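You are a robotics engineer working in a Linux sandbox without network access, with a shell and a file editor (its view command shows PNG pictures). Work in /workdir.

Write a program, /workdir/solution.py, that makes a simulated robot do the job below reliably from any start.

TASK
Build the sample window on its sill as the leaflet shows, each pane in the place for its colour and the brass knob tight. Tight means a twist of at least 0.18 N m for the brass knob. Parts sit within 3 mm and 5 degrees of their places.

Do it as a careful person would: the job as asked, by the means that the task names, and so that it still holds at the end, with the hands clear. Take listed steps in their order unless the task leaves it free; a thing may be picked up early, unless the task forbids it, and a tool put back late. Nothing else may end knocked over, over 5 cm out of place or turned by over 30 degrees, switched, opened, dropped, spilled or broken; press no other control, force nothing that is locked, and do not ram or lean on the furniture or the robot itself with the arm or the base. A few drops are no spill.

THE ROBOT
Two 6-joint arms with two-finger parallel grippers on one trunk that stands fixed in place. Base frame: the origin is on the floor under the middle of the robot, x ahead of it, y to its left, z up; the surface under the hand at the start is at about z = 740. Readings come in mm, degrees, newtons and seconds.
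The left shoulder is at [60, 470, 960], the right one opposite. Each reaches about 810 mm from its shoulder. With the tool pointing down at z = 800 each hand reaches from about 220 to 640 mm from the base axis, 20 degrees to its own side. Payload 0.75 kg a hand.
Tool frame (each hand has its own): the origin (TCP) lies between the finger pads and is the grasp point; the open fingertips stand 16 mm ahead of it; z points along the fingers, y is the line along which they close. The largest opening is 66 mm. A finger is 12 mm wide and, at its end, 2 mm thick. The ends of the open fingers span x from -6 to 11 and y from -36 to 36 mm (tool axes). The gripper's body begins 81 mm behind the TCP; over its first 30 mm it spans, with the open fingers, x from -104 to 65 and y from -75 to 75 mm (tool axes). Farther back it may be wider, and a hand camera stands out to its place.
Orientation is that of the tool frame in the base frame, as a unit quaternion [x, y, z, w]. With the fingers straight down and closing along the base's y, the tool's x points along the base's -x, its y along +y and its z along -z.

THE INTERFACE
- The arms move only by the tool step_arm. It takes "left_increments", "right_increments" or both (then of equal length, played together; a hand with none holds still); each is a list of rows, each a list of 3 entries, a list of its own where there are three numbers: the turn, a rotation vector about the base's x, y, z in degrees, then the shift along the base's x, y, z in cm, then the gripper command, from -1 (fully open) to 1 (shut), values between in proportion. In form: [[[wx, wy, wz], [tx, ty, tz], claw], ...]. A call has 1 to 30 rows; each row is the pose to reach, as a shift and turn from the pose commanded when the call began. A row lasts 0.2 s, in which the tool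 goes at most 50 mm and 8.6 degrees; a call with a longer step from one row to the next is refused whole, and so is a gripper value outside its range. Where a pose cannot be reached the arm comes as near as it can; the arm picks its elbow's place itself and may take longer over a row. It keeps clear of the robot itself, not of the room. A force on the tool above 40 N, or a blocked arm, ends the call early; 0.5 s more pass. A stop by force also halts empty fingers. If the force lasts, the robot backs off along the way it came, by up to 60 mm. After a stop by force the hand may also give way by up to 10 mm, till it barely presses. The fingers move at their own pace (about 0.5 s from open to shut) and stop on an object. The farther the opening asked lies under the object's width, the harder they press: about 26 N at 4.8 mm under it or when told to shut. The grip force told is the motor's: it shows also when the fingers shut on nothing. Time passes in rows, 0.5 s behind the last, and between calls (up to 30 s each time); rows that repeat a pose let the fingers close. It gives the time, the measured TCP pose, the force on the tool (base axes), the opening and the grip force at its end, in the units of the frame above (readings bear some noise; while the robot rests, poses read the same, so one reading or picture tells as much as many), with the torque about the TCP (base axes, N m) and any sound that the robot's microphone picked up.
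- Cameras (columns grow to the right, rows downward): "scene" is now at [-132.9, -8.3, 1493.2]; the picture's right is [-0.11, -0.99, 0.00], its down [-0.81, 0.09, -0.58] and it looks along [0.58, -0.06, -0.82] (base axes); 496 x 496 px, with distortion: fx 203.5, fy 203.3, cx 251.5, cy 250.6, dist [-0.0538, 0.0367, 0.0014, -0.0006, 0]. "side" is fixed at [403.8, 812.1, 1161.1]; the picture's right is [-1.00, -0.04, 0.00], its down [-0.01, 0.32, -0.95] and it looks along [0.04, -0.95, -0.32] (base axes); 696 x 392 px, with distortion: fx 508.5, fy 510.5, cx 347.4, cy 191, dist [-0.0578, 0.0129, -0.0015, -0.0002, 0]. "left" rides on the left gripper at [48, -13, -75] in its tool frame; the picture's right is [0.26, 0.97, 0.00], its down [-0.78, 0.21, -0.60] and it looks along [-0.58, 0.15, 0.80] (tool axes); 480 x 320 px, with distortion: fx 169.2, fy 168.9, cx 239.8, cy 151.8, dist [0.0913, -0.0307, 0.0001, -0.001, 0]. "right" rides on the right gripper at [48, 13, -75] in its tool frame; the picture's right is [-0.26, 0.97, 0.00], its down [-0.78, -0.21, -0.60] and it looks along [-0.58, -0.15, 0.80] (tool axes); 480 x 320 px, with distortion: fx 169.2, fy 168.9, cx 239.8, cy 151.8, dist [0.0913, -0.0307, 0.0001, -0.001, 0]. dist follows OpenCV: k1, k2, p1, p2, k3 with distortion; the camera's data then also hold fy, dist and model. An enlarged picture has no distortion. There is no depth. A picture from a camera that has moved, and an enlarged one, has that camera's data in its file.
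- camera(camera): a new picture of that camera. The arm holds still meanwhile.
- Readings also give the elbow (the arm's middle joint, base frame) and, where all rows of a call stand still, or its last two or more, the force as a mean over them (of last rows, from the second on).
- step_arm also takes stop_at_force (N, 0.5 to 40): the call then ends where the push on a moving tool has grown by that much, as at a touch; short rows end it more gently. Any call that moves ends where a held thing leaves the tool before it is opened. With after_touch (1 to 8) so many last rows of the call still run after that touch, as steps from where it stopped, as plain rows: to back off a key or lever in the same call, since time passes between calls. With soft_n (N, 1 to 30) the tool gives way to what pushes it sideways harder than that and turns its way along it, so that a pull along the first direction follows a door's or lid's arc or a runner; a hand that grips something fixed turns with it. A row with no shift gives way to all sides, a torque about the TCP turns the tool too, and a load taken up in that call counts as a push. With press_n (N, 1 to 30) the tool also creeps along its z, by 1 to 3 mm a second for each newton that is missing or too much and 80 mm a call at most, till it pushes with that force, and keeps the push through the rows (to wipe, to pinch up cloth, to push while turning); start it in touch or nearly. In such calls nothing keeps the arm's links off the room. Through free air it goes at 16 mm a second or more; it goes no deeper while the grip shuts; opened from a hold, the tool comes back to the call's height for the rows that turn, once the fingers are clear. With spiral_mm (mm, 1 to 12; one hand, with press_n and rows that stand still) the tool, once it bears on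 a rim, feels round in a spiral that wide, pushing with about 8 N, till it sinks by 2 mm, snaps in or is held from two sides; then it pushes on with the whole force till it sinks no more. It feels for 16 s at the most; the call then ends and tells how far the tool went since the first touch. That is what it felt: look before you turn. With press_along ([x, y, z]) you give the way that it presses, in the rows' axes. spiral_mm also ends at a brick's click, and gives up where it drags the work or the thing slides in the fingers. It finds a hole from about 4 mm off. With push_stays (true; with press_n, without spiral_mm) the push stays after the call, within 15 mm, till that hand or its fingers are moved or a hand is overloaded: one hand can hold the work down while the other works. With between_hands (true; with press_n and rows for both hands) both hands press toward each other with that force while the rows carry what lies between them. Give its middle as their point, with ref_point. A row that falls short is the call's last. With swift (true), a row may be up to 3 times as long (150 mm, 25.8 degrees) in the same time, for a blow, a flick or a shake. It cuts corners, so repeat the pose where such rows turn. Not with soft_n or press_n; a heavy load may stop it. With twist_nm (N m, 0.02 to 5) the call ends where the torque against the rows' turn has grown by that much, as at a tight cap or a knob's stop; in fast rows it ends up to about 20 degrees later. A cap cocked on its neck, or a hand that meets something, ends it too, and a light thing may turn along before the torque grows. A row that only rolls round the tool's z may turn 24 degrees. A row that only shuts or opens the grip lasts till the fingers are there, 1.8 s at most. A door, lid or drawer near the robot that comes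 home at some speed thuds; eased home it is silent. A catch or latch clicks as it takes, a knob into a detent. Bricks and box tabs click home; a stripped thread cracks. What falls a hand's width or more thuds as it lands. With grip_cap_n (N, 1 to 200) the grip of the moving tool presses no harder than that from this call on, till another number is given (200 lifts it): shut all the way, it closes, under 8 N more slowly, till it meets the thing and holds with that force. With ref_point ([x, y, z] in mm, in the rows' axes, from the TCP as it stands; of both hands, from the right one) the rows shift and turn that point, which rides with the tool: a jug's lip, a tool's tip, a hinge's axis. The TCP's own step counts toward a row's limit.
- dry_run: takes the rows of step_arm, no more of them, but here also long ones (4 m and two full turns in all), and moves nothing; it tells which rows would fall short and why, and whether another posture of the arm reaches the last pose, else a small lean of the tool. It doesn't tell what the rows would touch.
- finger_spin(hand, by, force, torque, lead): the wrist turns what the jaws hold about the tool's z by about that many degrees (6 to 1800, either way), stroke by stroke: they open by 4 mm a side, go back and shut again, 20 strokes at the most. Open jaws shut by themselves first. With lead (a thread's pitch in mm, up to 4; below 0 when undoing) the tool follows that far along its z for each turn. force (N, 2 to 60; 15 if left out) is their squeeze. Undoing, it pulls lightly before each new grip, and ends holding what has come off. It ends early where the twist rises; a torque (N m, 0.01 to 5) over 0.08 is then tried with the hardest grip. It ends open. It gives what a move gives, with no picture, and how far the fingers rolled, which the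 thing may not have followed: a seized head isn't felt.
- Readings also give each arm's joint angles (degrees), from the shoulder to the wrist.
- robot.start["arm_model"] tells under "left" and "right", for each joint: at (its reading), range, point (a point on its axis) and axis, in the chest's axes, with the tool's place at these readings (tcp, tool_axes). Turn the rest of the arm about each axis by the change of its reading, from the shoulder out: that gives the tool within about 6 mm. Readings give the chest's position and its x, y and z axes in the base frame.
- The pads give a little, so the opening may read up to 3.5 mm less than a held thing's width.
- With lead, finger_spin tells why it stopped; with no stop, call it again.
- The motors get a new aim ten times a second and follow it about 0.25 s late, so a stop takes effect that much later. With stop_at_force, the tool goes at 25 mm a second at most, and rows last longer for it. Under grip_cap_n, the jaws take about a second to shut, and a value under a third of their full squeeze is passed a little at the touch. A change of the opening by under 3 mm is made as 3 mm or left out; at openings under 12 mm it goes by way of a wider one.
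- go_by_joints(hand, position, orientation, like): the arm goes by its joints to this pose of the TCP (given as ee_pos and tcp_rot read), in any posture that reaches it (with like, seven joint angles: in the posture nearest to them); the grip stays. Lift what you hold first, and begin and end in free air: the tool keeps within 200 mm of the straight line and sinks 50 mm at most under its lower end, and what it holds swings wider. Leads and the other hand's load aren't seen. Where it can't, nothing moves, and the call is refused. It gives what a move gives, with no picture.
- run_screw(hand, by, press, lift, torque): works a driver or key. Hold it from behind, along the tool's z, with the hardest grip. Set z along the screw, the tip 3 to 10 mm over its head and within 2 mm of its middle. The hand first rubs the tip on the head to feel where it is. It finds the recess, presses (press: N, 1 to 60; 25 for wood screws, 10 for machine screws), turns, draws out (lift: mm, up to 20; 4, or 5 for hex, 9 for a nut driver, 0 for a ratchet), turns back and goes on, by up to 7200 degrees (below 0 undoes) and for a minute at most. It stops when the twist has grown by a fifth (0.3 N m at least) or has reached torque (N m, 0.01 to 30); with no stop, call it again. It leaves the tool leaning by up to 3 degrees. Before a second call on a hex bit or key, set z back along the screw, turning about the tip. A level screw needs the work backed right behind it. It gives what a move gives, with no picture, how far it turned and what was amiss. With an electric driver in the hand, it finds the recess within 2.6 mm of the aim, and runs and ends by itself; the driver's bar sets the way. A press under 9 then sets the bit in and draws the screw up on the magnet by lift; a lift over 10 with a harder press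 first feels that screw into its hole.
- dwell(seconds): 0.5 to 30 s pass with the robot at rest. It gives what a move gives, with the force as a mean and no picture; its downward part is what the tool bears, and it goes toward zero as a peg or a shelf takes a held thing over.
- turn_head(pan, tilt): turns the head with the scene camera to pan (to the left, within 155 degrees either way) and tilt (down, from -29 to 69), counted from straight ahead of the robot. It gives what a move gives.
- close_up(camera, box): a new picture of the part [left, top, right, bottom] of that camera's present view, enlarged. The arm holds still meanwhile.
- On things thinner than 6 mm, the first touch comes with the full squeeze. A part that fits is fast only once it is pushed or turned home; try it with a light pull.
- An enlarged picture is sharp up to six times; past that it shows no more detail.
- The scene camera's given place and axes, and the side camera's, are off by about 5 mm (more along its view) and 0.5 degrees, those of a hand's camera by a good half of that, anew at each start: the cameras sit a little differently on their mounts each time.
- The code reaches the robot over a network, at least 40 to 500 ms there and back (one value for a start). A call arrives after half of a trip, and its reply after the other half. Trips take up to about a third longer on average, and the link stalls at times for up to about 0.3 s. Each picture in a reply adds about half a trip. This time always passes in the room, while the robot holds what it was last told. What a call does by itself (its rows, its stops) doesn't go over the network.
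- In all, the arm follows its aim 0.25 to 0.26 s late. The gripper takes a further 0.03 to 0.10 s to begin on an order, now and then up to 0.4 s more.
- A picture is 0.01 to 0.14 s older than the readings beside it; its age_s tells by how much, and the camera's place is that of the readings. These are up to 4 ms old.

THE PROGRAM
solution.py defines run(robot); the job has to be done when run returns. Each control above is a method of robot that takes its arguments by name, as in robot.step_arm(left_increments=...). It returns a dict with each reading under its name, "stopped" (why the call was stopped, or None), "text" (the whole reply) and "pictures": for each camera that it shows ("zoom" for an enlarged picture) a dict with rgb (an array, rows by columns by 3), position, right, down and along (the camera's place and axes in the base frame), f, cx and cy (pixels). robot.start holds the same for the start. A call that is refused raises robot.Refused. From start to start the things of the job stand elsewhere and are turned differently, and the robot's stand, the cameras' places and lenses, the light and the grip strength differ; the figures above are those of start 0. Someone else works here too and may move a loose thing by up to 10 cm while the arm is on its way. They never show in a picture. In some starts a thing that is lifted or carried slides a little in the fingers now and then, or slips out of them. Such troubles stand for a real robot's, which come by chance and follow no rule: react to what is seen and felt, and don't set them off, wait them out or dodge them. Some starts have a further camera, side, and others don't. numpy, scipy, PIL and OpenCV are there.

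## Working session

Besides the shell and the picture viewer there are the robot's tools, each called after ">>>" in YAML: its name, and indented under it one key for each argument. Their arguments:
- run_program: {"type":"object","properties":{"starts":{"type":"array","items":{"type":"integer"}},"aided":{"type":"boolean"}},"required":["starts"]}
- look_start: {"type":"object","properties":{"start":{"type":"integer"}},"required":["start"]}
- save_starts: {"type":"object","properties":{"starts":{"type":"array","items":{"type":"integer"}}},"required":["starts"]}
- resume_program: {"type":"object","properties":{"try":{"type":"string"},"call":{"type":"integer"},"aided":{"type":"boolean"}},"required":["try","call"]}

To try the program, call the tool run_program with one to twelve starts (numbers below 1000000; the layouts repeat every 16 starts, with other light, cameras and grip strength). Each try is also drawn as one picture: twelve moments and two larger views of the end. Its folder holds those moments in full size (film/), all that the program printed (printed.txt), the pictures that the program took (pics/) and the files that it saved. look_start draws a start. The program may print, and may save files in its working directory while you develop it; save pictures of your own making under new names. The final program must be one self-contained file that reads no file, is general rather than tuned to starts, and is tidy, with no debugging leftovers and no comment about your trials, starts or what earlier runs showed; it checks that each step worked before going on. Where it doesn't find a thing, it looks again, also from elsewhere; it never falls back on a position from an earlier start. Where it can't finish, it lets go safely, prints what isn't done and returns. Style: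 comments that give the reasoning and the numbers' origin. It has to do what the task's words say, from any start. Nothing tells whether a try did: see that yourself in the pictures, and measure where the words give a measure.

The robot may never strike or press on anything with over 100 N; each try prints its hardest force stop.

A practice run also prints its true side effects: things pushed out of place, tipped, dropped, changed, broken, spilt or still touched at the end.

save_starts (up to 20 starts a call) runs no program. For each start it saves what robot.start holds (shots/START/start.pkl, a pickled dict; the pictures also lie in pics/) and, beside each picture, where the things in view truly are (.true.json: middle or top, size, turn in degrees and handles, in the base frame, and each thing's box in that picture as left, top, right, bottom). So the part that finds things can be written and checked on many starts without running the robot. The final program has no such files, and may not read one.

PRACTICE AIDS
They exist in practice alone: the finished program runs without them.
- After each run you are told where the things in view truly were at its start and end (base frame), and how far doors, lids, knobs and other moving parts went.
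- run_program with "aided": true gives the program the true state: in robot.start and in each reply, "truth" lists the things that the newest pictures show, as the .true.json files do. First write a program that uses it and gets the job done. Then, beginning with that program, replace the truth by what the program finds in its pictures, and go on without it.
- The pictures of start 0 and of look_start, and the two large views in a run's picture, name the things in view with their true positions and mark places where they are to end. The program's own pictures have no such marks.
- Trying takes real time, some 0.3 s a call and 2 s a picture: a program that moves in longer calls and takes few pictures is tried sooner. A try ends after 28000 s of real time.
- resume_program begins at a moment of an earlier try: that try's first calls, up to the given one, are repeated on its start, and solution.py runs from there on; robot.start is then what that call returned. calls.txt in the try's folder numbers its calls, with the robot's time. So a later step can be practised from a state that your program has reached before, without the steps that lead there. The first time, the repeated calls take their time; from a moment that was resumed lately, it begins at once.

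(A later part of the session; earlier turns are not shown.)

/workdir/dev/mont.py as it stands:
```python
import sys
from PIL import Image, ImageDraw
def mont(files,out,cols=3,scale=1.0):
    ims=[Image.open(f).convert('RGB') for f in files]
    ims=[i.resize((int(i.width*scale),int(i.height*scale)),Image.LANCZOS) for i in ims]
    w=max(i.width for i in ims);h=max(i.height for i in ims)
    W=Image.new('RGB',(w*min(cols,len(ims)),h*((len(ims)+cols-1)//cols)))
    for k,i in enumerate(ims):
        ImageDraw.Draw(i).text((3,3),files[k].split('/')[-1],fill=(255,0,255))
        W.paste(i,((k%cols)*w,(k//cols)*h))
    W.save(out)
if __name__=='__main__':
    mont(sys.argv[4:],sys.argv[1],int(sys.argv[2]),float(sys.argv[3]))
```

View /tmp/a.png

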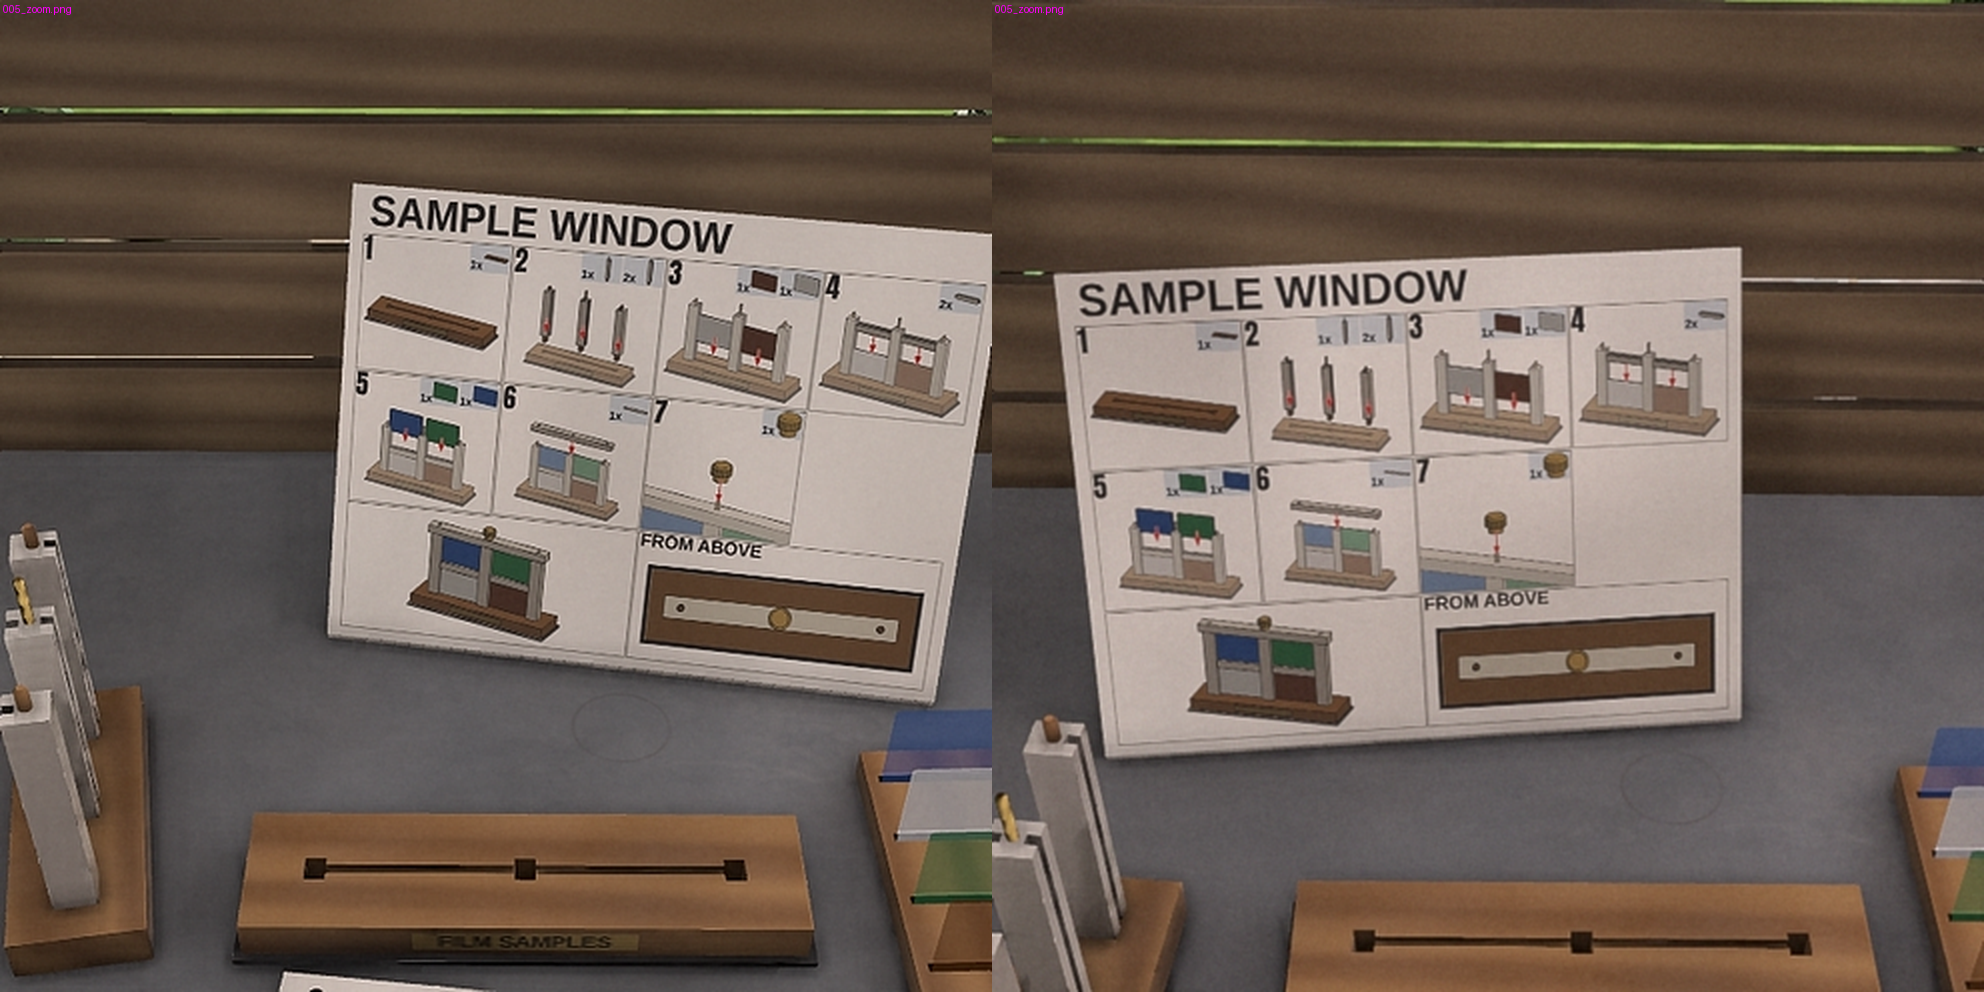

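View /tmp/b.png

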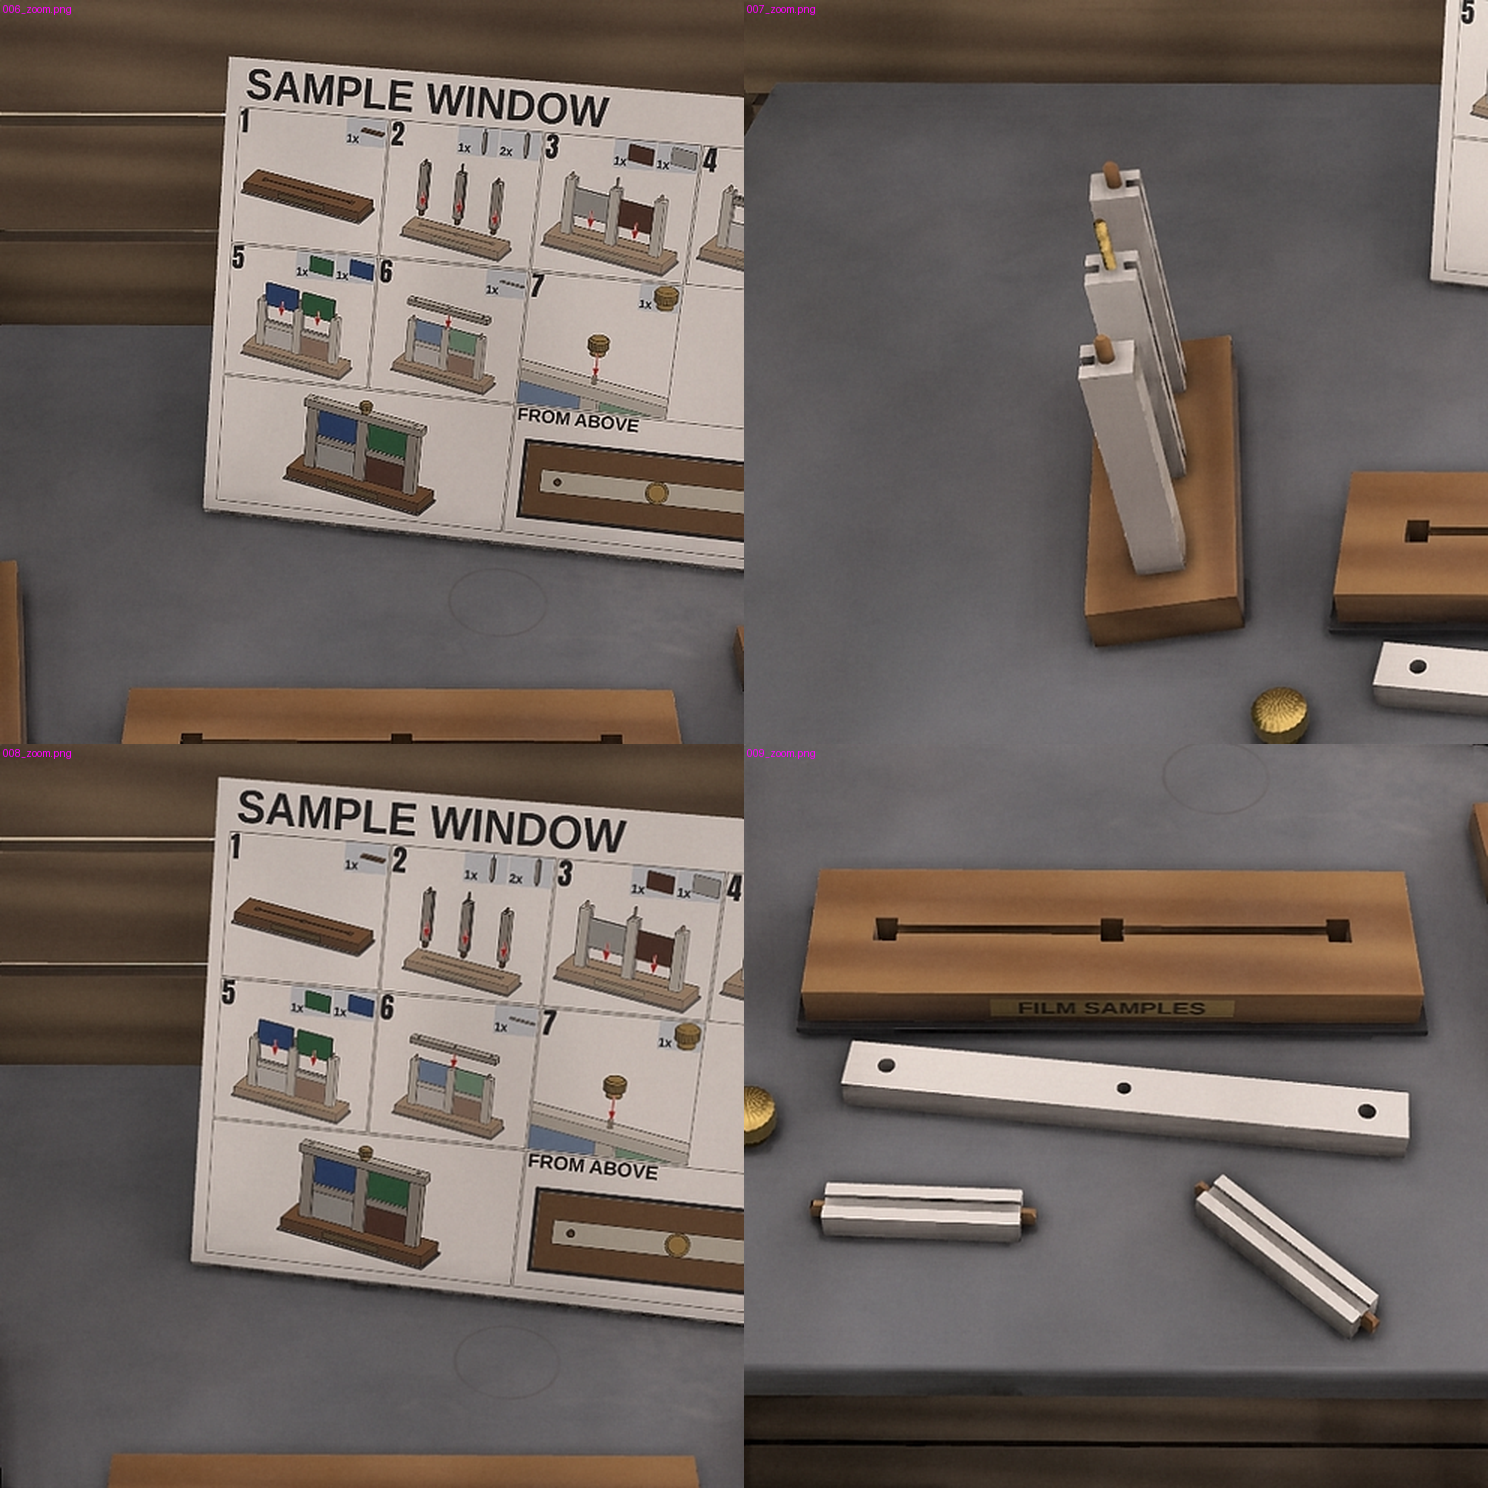

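```bash
cd /workdir; cat > dev/x0.py <<'EOF'
import numpy as np, time, pickle
from scipy.spatial.transform import Rotation as Rot
DOWN=np.diag([-1.,1,-1])
def Rz(d): return Rot.from_euler('z',d,degrees=True).as_matrix()
def Ry(d): return Rot.from_euler('y',d,degrees=True).as_matrix()
def Rx(d): return Rot.from_euler('x',d,degrees=True).as_matrix()
def proj(c,P):
    d=np.array(P,float)-c['position']
    return c['cx']+c['f']*(d@c['right'])/(d@c['along']), c['cy']+c['f']*(d@c['down'])/(d@c['along'])
class X:
    def __init__(s,robot):
        s.r=robot; s.st=dict(robot.start); s.log=[]; s.claw={'left':-1,'right':-1}
        s.cmd={h:s.pose(h) for h in ('left','right')}
    def pose(s,h): return np.array(s.st[h+'_ee_pos']),Rot.from_quat(s.st[h+'_tcp_rot']).as_matrix()
    def go(s,hold=2,speed=35,**kw):
        n=1;d={}
        opts={k:v for k,v in kw.items() if k not in ('left','right')}
        for h in ('left','right'):
            if h in kw:
                p,R=kw[h]; p0,R0=s.cmd[h]
                dp=np.array(p,float)-p0; w=Rot.from_matrix(R@R0.T).as_rotvec(degrees=True)
                n=max(n,int(np.ceil(np.linalg.norm(dp)/speed)),int(np.ceil(np.linalg.norm(w)/8)))
                d[h]=(dp,w); s.cmd[h]=(np.array(p,float),R)
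        rows={h+'_increments':[[list(w*min(1,(i+1)/n)),list(dp*min(1,(i+1)/n)/10),s.claw[h]] for i in range(n+hold)] for h,(dp,w) in d.items()}
        r=s.r.step_arm(**rows,**opts); s.st.update(r)
        s.log.append(('move',{h:s.cmd[h] for h in s.cmd},{k:v for k,v in r.items() if k!='pictures'}))
        if r['stopped']: print('STOP',r['stopped'])
        return r
    def pic(s,cam,box=None,tag=''):
        r=s.r.camera(camera=cam) if box is None else s.r.close_up(camera=cam,box=[int(b) for b in box])
        p=r['pictures'][cam if box is None else 'zoom']
        s.log.append(('pic',cam,box,tag,p,{k:v for k,v in s.st.items() if k!='pictures'},r.get('truth')))
        return p
    def save(s): pickle.dump(s.log,open('log.pkl','wb'))
EOF
cat dev/x0.py > solution.py; cat >> solution.py <<'EOF'
def run(robot):
    x=X(robot)
    x.go(left=([330,620,1060],DOWN),right=([330,-620,1060],DOWN))
    robot.turn_head(pan=0,tilt=50)
    c=x.pic('scene')
    for P in ([525,-10,760],[560,-294,780],[577,264,850],[380,100,750],[380,-60,750]):
        u,v=proj(c,P); x.pic('scene',[u-41,v-41,u+41,v+41])
    # left hand looks
    def look(h,p,R,boxes):
        x.go(**{h:(p,R)})
        x.pic(h)
        for b in boxes: x.pic(h,b)
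    B=[[120,0,360,160],[200,60,320,140]]
    look('left',[500,270,1030],DOWN,B)
    look('left',[570,270,1000],DOWN,B)
    look('left',[420,100,1000],DOWN,B)
    look('left',[500,100,830],DOWN,B)
    look('left',[500,0,810],DOWN,B)
    look('left',[400,180,800],DOWN,B)
    look('left',[345,90,790],DOWN,B)
    look('left',[400,100,800],DOWN,B)
    x.go(left=([400,100,1000],DOWN))
    look('right',[440,-294,870],DOWN,B)
    look('right',[520,-294,870],Rz(90)@DOWN,B)
    look('right',[520,-294,870],Rz(-90)@DOWN,B)
    x.go(right=([400,-294,1000],DOWN))
    x.go(right=([400,-200,950],Rx(80)@DOWN))
    x.pic('right'); x.pic('right',[120,40,360,200]); x.pic('side')
    x.go(left=([400,100,1000],Rz(90)@DOWN))
    x.pic('right'); x.pic('right',[120,40,360,200]); x.pic('side')
    # small steps
    p0=np.array([450,100,950.])
    x.go(left=(p0,DOWN))
    for ax in range(3):
        for k in list(range(1,11))+list(range(9,-11,-1))+list(range(-9,1)):
            p=p0.copy(); p[ax]+=k*1.0
            x.go(left=(p,DOWN),hold=0)
            print(ax,k,np.round(x.pose('left')[0]-p0,1),np.round(Rot.from_matrix(x.pose('left')[1]@DOWN.T).as_rotvec(degrees=True),1),x.st['left_contact_force'])
    x.save()
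    print('\n'*3000)
EOF
```

```text
(no output)
```

>>> run_program:
  starts: [0]

```text
start 0: the program ran to its end; ended at 157 s after 183 calls; force stops 0; side effects: none; picture: runs/003_start0/film.png
truly, at the start (base frame, mm): window stile middle [646.0, 276.0, 837.0], turned -80.0 degrees; window mullion middle [577.0, 264.0, 845.0], turned -80.0 degrees; window stile middle [508.0, 252.0, 837.0], turned 100.0 degrees; frosted pane middle [563.0, -293.0, 781.0], turned -88.0 degrees; bronze pane middle [463.0, -296.0, 781.0], turned -88.0 degrees; tinted pane middle [613.0, -291.0, 781.0], turned -88.0 degrees; solar pane middle [513.0, -294.0, 781.0], turned -88.0 degrees; glazing bar middle [359.0, 83.0, 748.0], turned -92.0 degrees; glazing bar middle [336.0, -92.0, 748.0], turned -134.0 degrees; head rail middle [427.0, -16.0, 749.0], turned -96.0 degrees; brass knob middle [412.0, 176.0, 752.0], turned 57.0 degrees; post block middle [577.0, 264.0, 754.0], turned -80.0 degrees; window sill middle [525.0, -10.0, 755.0], turned -90.0 degrees; pane block middle [538.0, -294.0, 750.0], turned -88.0 degrees
truly, at the end (base frame, mm): window stile middle [643.0, 278.0, 837.0], turned -84.0 degrees; window mullion middle [574.0, 270.0, 845.0], turned -83.0 degrees; window stile middle [504.0, 262.0, 837.0], turned 97.0 degrees; frosted pane middle [563.0, -293.0, 781.0], turned -88.0 degrees; bronze pane middle [463.0, -296.0, 781.0], turned -88.0 degrees; tinted pane middle [613.0, -291.0, 781.0], turned -88.0 degrees; solar pane middle [513.0, -294.0, 781.0], turned -88.0 degrees; glazing bar middle [359.0, 83.0, 748.0], turned -92.0 degrees; glazing bar middle [336.0, -92.0, 748.0], turned -134.0 degrees; head rail middle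 [427.0, -16.0, 749.0], turned -96.0 degrees; brass knob middle [412.0, 176.0, 752.0], turned 57.0 degrees; post block middle [574.0, 270.0, 754.0], turned -83.0 degrees; pane block middle [538.0, -294.0, 750.0], turned -88.0 degrees; window sill middle [525.0, -10.0, 755.0], turned -90.0 degrees
```

```bash
cd /workdir; ls runs/003_start0 runs/003_start0/pics | grep -v json | tr '\n' ' '; head -125 runs/003_start0/printed.txt | awk 'NR<=40 || (NR>80)' ; P=runs/003_start0/pics; python3 dev/mont.py /tmp/a.png 3 1.3 $(ls $P/*.png | sed -n 11,28p)
```

```text
runs/003_start0: calls.txt film film.png log.pkl pics printed.txt solution.py  runs/003_start0/pics: 000_left.png 000_right.png 000_scene.png 000_side.png 003_scene.png 004_zoom.png 005_zoom.png 006_zoom.png 007_zoom.png 008_zoom.png 010_left.png 011_zoom.png 012_zoom.png 015_left.png 016_zoom.png 017_zoom.png 019_left.png 020_zoom.png 021_zoom.png 024_left.png 025_zoom.png 026_zoom.png 028_left.png 029_zoom.png 030_zoom.png 032_left.png 033_zoom.png 034_zoom.png 037_left.png 038_zoom.png 039_zoom.png 041_left.png 042_zoom.png 043_zoom.png 047_right.png 048_zoom.png 049_zoom.png 051_right.png 052_zoom.png 053_zoom.png 056_right.png 057_zoom.png 058_zoom.png 062_right.png 063_zoom.png 064_side.png 066_right.png 067_zoom.png 068_side.png 0 1 [-3.  55.1 12.4] [ 0.1 -0.5  0.1] [-16.7, 13.1, -4.3]
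0 2 [-2.6 55.4 12.6] [ 0.  -0.5  0.1] [-13.8, 11.6, -2.0]
0 3 [-0.6 54.7 12. ] [ 0.  -0.5  0.1] [-18.4, 14.0, -5.4]
0 4 [ 0.  55.1 11.3] [ 0.  -0.5  0.1] [-17.6, 13.0, -4.8]
0 5 [ 1.3 54.4 11.4] [-0.1 -0.6  0.1] [-18.3, 13.4, -4.8]
0 6 [ 2.5 54.8 11.4] [-0.1 -0.6  0.1] [-17.4, 13.1, -5.7]
0 7 [ 3.4 54.9 11.4] [-0.1 -0.6  0.1] [-18.9, 13.1, -5.7]
0 8 [ 4.8 54.1 11.6] [-0.1 -0.6  0.1] [-19.4, 13.8, -5.9]
0 9 [ 5.8 53.9 11.9] [-0.1 -0.6  0.1] [-17.8, 13.8, -5.6]
0 10 [ 6.7 53.9 12.1] [-0.1 -0.6  0. ] [-18.1, 13.1, -5.2]
0 9 [ 6.8 53.9 12.2] [-0.1 -0.6  0. ] [-11.7, 8.6, -2.7]
0 8 [ 6.9 53.9 12.2] [-0.1 -0.6  0.1] [-3.8, 3.9, 0.9]
0 7 [ 6.8 53.9 12. ] [-0.1 -0.6  0.1] [3.5, -2.1, 4.3]
0 6 [ 6.3 53.9 11. ] [-0.1 -0.5  0.1] [8.3, -7.1, 5.4]
0 5 [ 6.1 54.3 10.3] [ 0.  -0.5  0.1] [9.7, -7.4, 5.0]
0 4 [ 4.8 54.8  7.6] [ 0.2 -0.2  0.1] [11.5, -8.4, 5.2]
0 3 [ 4.6 54.8  7.4] [ 0.2 -0.2  0.1] [10.9, -7.9, 5.2]
0 2 [ 3.4 54.8  6.1] [0.3 0.  0.1] [12.6, -9.8, 4.6]
0 1 [ 1.8 54.4  4. ] [0.3 0.1 0.1] [13.9, -10.4, 4.0]
0 0 [ 0.7 54.4  2.4] [0.6 0.3 0.2] [14.9, -11.9, 3.6]
0 -1 [ 0.  54.8  1.1] [0.7 0.3 0.2] [16.0, -12.8, 2.9]
0 -2 [-2.1 54.6 -1.7] [0.8 0.6 0.2] [18.3, -13.8, 2.9]
0 -3 [-2.2 54.6 -1.7] [0.8 0.6 0.2] [16.1, -13.6, 2.7]
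0 -4 [-3.7 55.  -3.6] [1.  0.8 0.2] [19.8, -15.3, 1.3]
0 -5 [-3.9 55.  -3.5] [1.  0.8 0.2] [18.4, -14.9, 1.6]
0 -6 [-5.1 55.2 -4.3] [1.  0.8 0.2] [18.7, -15.0, 2.0]
0 -7 [-6.5 54.8 -3.7] [1.  0.8 0.1] [19.5, -15.0, 1.9]
0 -8 [-6.7 54.8 -3.7] [1.  0.8 0.1] [18.8, -15.3, 1.7]
0 -9 [-8.4 54.9 -4. ] [1.  0.8 0.1] [19.0, -14.7, 2.5]
0 -10 [-9.3 54.7 -3.7] [1.  0.8 0.1] [19.0, -15.7, 1.4]
0 -9 [-9.4 54.7 -3.6] [1.  0.8 0.1] [10.2, -8.4, -0.8]
0 -8 [-9.5 54.6 -3.4] [1.  0.8 0.1] [3.8, -3.3, -4.1]
0 -7 [-9.3 54.8 -3. ] [0.9 0.7 0.1] [4.1, -3.3, -3.3]
0 -6 [-9.2 54.7 -2.7] [0.9 0.7 0.1] [2.8, -3.6, -2.3]
0 -5 [-8.8 54.9 -2.1] [0.9 0.7 0.1] [-6.6, 3.9, -7.1]
0 -4 [-7.7 54.3  0.7] [0.7 0.5 0. ] [-8.3, 6.6, -6.8]
0 -3 [-6.6 54.2  3.4] [0.6 0.5 0. ] [-10.7, 8.3, -7.6]
0 -2 [-5.7 54.7  4.6] [0.5 0.3 0. ] [-11.9, 10.1, -6.4]
0 -1 [-4.8 54.8  5.6] [0.5 0.2 0. ] [-12.6, 10.7, -6.1]
0 0 [-4.1 54.2  7. ] [0.3 0.1 0. ] [-13.9, 10.0, -6.8]
2 1 [-1.1 53.   3.8] [0.5 0.5 0.1] [8.2, -7.2, 1.4]
2 2 [-1.3 53.2  3.9] [0.5 0.5 0.1] [3.0, -3.7, -1.2]
2 3 [-1.3 53.2  4. ] [0.5 0.5 0.1] [5.0, -4.5, -1.1]
2 4 [-2.  53.8  4. ] [0.7 0.7 0.1] [-0.2, -0.3, -4.7]
2 5 [-1.9 53.9  4.2] [0.7 0.7 0.1] [-0.3, -0.8, -3.9]
2 6 [-2.4 54.3  4.5] [0.8 0.8 0.1] [-1.6, 1.3, -5.2]
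2 7 [-2.9 54.6  6.2] [0.9 1.  0.1] [-6.5, 5.2, -7.7]
2 8 [-3.  54.8  6.6] [0.9 1.  0.1] [-5.8, 4.1, -7.4]
2 9 [-3.1 55.   7.1] [1.  1.1 0.1] [-7.0, 4.8, -7.5]
2 10 [-2.6 55.   8.6] [0.9 1.  0.1] [-7.7, 4.5, -7.6]
2 9 [-2.4 55.   9. ] [0.9 1.  0.1] [-1.4, -0.1, -4.4]
2 8 [-2.2 55.   9.1] [0.8 0.9 0.1] [4.4, -4.5, -0.3]
2 7 [-1.9 54.8  9.3] [0.7 0.8 0.1] [4.0, -3.8, -0.5]
2 6 [-1.4 54.4  9.5] [0.7 0.7 0.1] [4.0, -3.4, 0.3]
2 5 [-1.2 54.2  9.6] [0.6 0.6 0.1] [2.8, -2.4, -0.2]
2 4 [-0.5 53.5  8.6] [0.5 0.3 0.1] [13.4, -12.0, 4.9]
2 3 [-0.6 53.6  8.4] [0.5 0.3 0.1] [11.8, -9.4, 4.7]
2 2 [-0.6 53.7  7.5] [0.3 0.3 0.1] [13.7, -10.6, 4.5]
2 1 [-0.5 53.6  7.4] [0.3 0.3 0.1] [13.3, -9.9, 4.6]
2 0 [-0.8 53.7  5.5] [0.5 0.3 0.1] [11.9, -9.4, 4.8]
2 -1 [-0.9 53.8  5.5] [0.5 0.3 0.1] [7.0, -5.6, 1.8]
2 -2 [-1.  53.8  4.2] [0.2 0.3 0.1] [12.2, -10.2, 4.1]
2 -3 [-1.3 54.1  3.1] [0.3 0.3 0.1] [12.1, -9.4, 5.0]
2 -4 [-1.1 53.9  3. ] [0.3 0.2 0.1] [9.6, -8.2, 3.4]
2 -5 [-0.8 53.7  2.8] [0.2 0.2 0.1] [8.5, -8.0, 3.4]
2 -6 [-1.1 54.3  0.5] [0.3 0.2 0.1] [10.2, -8.9, 4.6]
2 -7 [-1.2 54.4  0.4] [0.3 0.2 0.1] [4.6, -5.2, 2.1]
2 -8 [-0.8 54.   0.3] [0.2 0.1 0.1] [9.1, -7.7, 4.3]
2 -9 [-0.5 53.6  0.2] [0.1 0.1 0.1] [7.5, -6.8, 4.1]
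2 -10 [-0.6 53.7 -0.8] [0.1 0.  0.1] [10.3, -8.2, 4.4]
2 -9 [-0.6 53.7 -1. ] [0.1 0.  0.1] [5.2, -4.8, 2.7]
2 -8 [-0.7 53.8 -1.1] [0.1 0.1 0.1] [3.0, -3.3, 0.5]
2 -7 [-1.1 54.2 -1. ] [0.2 0.2 0.1] [-4.8, 2.9, -3.8]
2 -6 [-1.3 54.3 -1. ] [0.3 0.2 0.1] [-3.1, 2.0, -3.1]
2 -5 [-1.8 54.6 -0.9] [0.3 0.3 0.1] [-1.8, 2.5, -2.7]
2 -4 [-2.3 55.1 -0.9] [0.5 0.5 0.1] [-5.9, 5.6, -5.0]
2 -3 [-2.3 55.1 -0.6] [0.5 0.5 0.1] [-5.4, 4.6, -4.8]
2 -2 [-2.7 55.6 -0.1] [0.6 0.7 0.1] [-9.5, 7.7, -6.1]
2 -1 [-2.9 55.5  0.6] [0.6 0.7 0.1] [-10.0, 7.8, -6.7]
2 0 [-2.8 55.4  0.9] [0.6 0.7 0.1] [-8.8, 7.8, -6.9]
```

View /tmp/a.png

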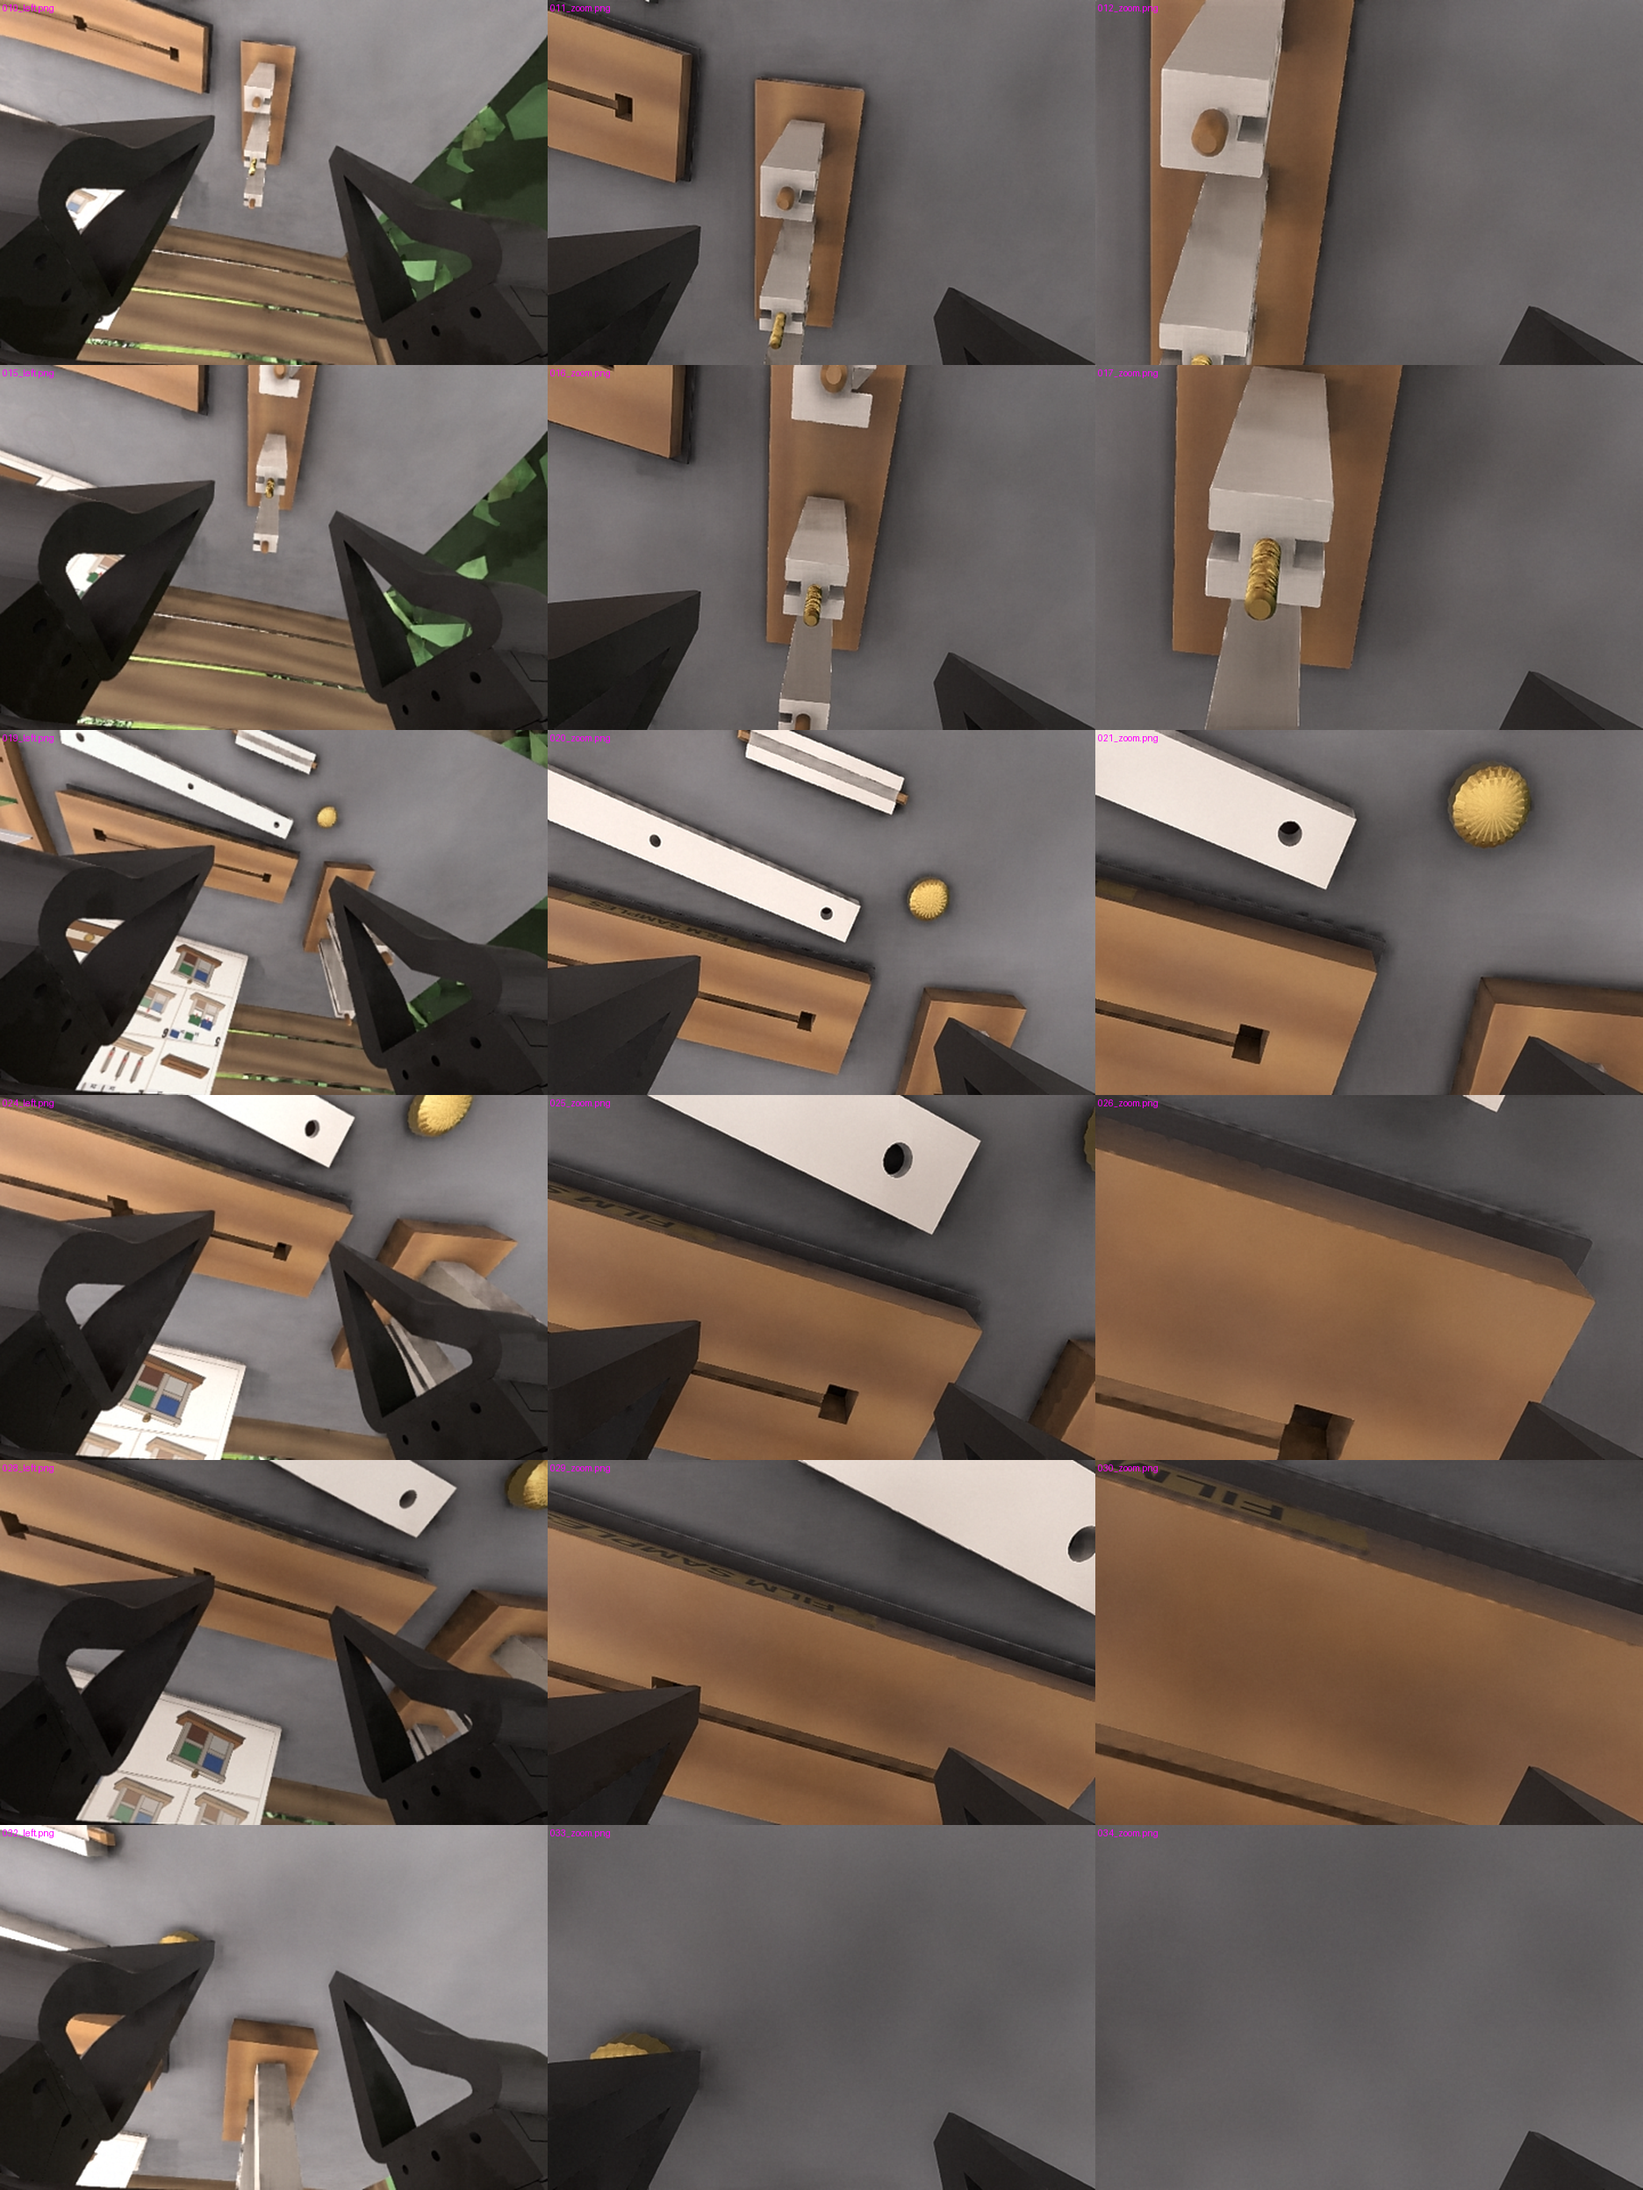

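```bash
cd /workdir; P=runs/003_start0/pics; python3 dev/mont.py /tmp/a.png 3 1.1 $P/{037_left,038_zoom,047_right,048_zoom,049_zoom,051_right,052_zoom,056_right,057_zoom,062_right,063_zoom,066_right}.png; python3 dev/mont.py /tmp/b.png 2 1.3 $P/064_side.png $P/068_side.png $P/005_zoom.png $P/067_zoom.png
cat > dev/kin.py <<'EOF'
import numpy as np
from scipy.spatial.transform import Rotation as Rot
J6=[0,1,3,4,5,6]
class Kin:
    def __init__(s,m):
        s.at=np.radians(np.array(m['at'])[J6]); s.pt=np.array(m['point'])[J6]+[0,0,960]; ax=np.array(m['axis'])[J6]; s.ax=ax/np.linalg.norm(ax,axis=1)[:,None]
        s.p=np.array(m['tcp'])+[0,0,960]; s.R=Rot.from_matrix(np.array(m['tool_axes']).T).as_matrix()
    def fk(s,q):
        R=np.eye(3);t=np.zeros(3);A=[];P=[]
        for i in range(6):
            a=R@s.ax[i];p=R@s.pt[i]+t;A.append(a);P.append(p)
            Q=Rot.from_rotvec(a*(q[i]-s.at[i])).as_matrix()
            R=Q@R;t=Q@(t-p)+p
        p=R@s.p+t;A=np.array(A);P=np.array(P)
        return p,R@s.R,np.vstack([np.cross(A,p-P).T,A.T]),P,A
    def ik(s,p,R,q):
        q=q.copy()
        for _ in range(30):
            p1,R1,J,_,_=s.fk(q)
            e=np.r_[p-p1,Rot.from_matrix(R@R1.T).as_rotvec()]
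            d=np.linalg.solve(J,e); q+=d*min(1,.3/max(1e-9,abs(d).max()))
            if abs(d).max()<1e-7:break
        return q
EOF
cat > /tmp/t.py <<'EOF'
import sys; sys.path.insert(0,'/workdir/dev')
from kin import *; import pickle
np.set_printoptions(precision=2,suppress=True,linewidth=200)
st=pickle.load(open('shots/0/start.pkl','rb')); L=pickle.load(open('runs/003_start0/log.pkl','rb'))
K={h:Kin(st['arm_model'][h]) for h in ('left','right')}
k=0
for e in L:
    if e[0]=='move':
        k+=1
        if k>19: break
        r=e[2]
        for h in ('left',) if (k<11 or k>16) else ('right',):
            q=np.radians(np.array(r[h+'_joint angles'])[J6]); p,R,J,P,A=K[h].fk(q)
            Rm=Rot.from_quat(r[h+'_tcp_rot']).as_matrix()
            print(h[0],e[1][h][0],'fk-read',p-r[h+'_ee_pos'],Rot.from_matrix(R@Rm.T).as_rotvec(degrees=True),'read-cmd',r[h+'_ee_pos']-e[1][h][0],np.array(r[h+'_contact_force']), [x for x in r['text'].split('\n') if ':' not in x or x.split(':')[0] not in st and 'allow' not in x])
EOF
python3 /tmp/t.py
```

```text
l [ 330.  620. 1060.] fk-read [0.03 0.01 0.31] [ 0.03 -0.07  0.05] read-cmd [-3.5 -0.2  4.7] [-9.9 -6.9 -8.8] ['left_mean force: [-9.95, -6.34, -8.53]', 'right_mean force: [-10.24, 6.13, -6.98]']
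l [ 500.  270. 1030.] fk-read [-0.5  -0.43 -0.43] [ 0.08  0.08 -0.08] read-cmd [-2.3  2.9  3. ] [-20.1  11.   -9.4] ['left_mean force: [-18.28, 8.31, -8.16]', 'right_mean force: [-6.6, 4.71, -3.59]']
l [ 570.  270. 1000.] fk-read [ 0.09  0.06 -0.04] [-0.04  0.06  0.07] read-cmd [-2.  -1.2  1. ] [-29.3  10.7  -9. ] ['left_mean force: [-26.53, 10.1, -9.45]', 'right_mean force: [-5.73, 4.21, -2.54]']
l [ 420.  100. 1000.] fk-read [-0.19  0.01 -0.45] [ 0.06 -0.05 -0.05] read-cmd [  1.9   1.3 -15.7] [ 19.3 -19.5   5.5] ['left_mean force: [20.94, -20.47, 5.53]', 'right_mean force: [-4.86, 3.56, -1.46]']
l [500. 100. 830.] fk-read [ 0.09  0.39 -0.6 ] [0.06 0.04 0.14] read-cmd [-5.2  2.7  0.6] [-21.4  16.1   1.9] ['left_mean force: [-20.41, 17.02, 0.59]', 'right_mean force: [-4.29, 2.66, -1.41]']
l [500.   0. 810.] fk-read [-0.3  -0.15 -0.12] [ 0.03 -0.   -0.05] read-cmd [-4.7 58.   3.2] [-4.5  5.6  1.3] ['left hand out of reach, approached as far as the arm can: row 2 (row 2: joint 2 at its end (1 is at the shoulder); short by 21.0 mm and 0.0 degrees)']
l [400. 180. 800.] fk-read [-0.12 -0.17 -0.15] [-0.    0.01 -0.  ] read-cmd [-8.6 59.2  0.9] [ 6.  -5.4 -7.1] ['left_mean force: [7.55, -7.08, -6.34]', 'right_mean force: [-3.55, 2.02, -0.81]']
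l [345.  90. 790.] fk-read [0.15 0.15 0.04] [-0.02  0.09 -0.04] read-cmd [-3.3 58.5 12.7] [-9.2 12.   2.3] ['left_mean force: [-9.73, 11.51, 1.91]', 'right_mean force: [-2.9, 2.21, -0.49]']
l [400. 100. 800.] fk-read [-0.12  0.24  0.34] [ 0.02 -0.05  0.1 ] read-cmd [-5.9 55.6 12.5] [-12.8  10.8   1.4] ['left_mean force: [-12.04, 10.79, 1.94]', 'right_mean force: [-3.04, 2.17, -0.33]']
l [ 400.  100. 1000.] fk-read [0.26 0.01 0.07] [0.05 0.05 0.05] read-cmd [-3.4 53.2 -6. ] [-2.1  0.6 -8.7] ['left_mean force: [-0.97, 0.01, -8.06]', 'right_mean force: [-2.59, 2.01, -0.47]']
r [ 440. -294.  870.] fk-read [ 0.12 -0.21  0.4 ] [ 0.01 -0.12  0.01] read-cmd [-6.8 -3.2  2.4] [-13.   -7.    0.7] ['left_mean force: [-2.16, 0.98, -7.94]', 'right_mean force: [-12.83, -6.1, 0.99]']
r [ 520. -294.  870.] fk-read [-0.28 -0.26 -0.61] [-0.07  0.06  0.  ] read-cmd [-4.6 -0.2  0.9] [-19.3  -7.1  -0.1] ['left_mean force: [0.56, -0.94, -5.68]', 'right_mean force: [-18.7, -6.3, -0.45]']
r [ 520. -294.  870.] fk-read [-0.38 -0.14 -0.38] [-0.    0.1  -0.02] read-cmd [-4.5 -2.6 -5.2] [-14.9  -6.   -2.8] ['left_mean force: [2.19, -2.56, -3.23]', 'right_mean force: [-12.61, -5.51, -2.87]']
r [ 400. -294. 1000.] fk-read [0.26 0.2  0.18] [ 0.06 -0.1   0.03] read-cmd [ 2.1 -0.2 -6.5] [14.5  7.6  0.2] ['left_mean force: [2.85, -2.94, -2.76]', 'right_mean force: [15.15, 7.42, 0.98]']
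r [ 400. -200.  950.] fk-read [-0.03 -0.27 -0.09] [-0.07  0.07  0.06] read-cmd [ 0.6 -0.2  6.6] [3.3 0.3 5.5] ['left_mean force: [3.26, -3.79, -1.94]', 'right_mean force: [3.71, 0.36, 5.32]']
r [ 400. -200.  950.] fk-read [-0.36  0.23 -0.18] [-0.11 -0.01  0.03] read-cmd [ 0.  -0.2  5.6] [0.9 0.1 4.6] ['left_mean force: [-11.59, 11.39, -7.63]', 'right_mean force: [1.14, -0.15, 5.11]']
l [450. 100. 950.] fk-read [-0.34 -0.15  0.2 ] [-0.06  0.03 -0.  ] read-cmd [-4.4 55.2 12.2] [-16.8  12.8  -4. ] ['left_mean force: [-15.96, 12.34, -3.94]', 'right_mean force: [-0.2, -0.61, 4.57]']
l [451. 100. 950.] fk-read [-0.26 -0.15 -0.18] [-0.    0.07 -0.1 ] read-cmd [-4.  55.1 12.4] [-16.7  13.1  -4.3] []
l [452. 100. 950.] fk-read [ 0.2  -0.03  0.14] [ 0.05 -0.01 -0.  ] read-cmd [-4.6 55.4 12.6] [-13.8  11.6  -2. ] []
```

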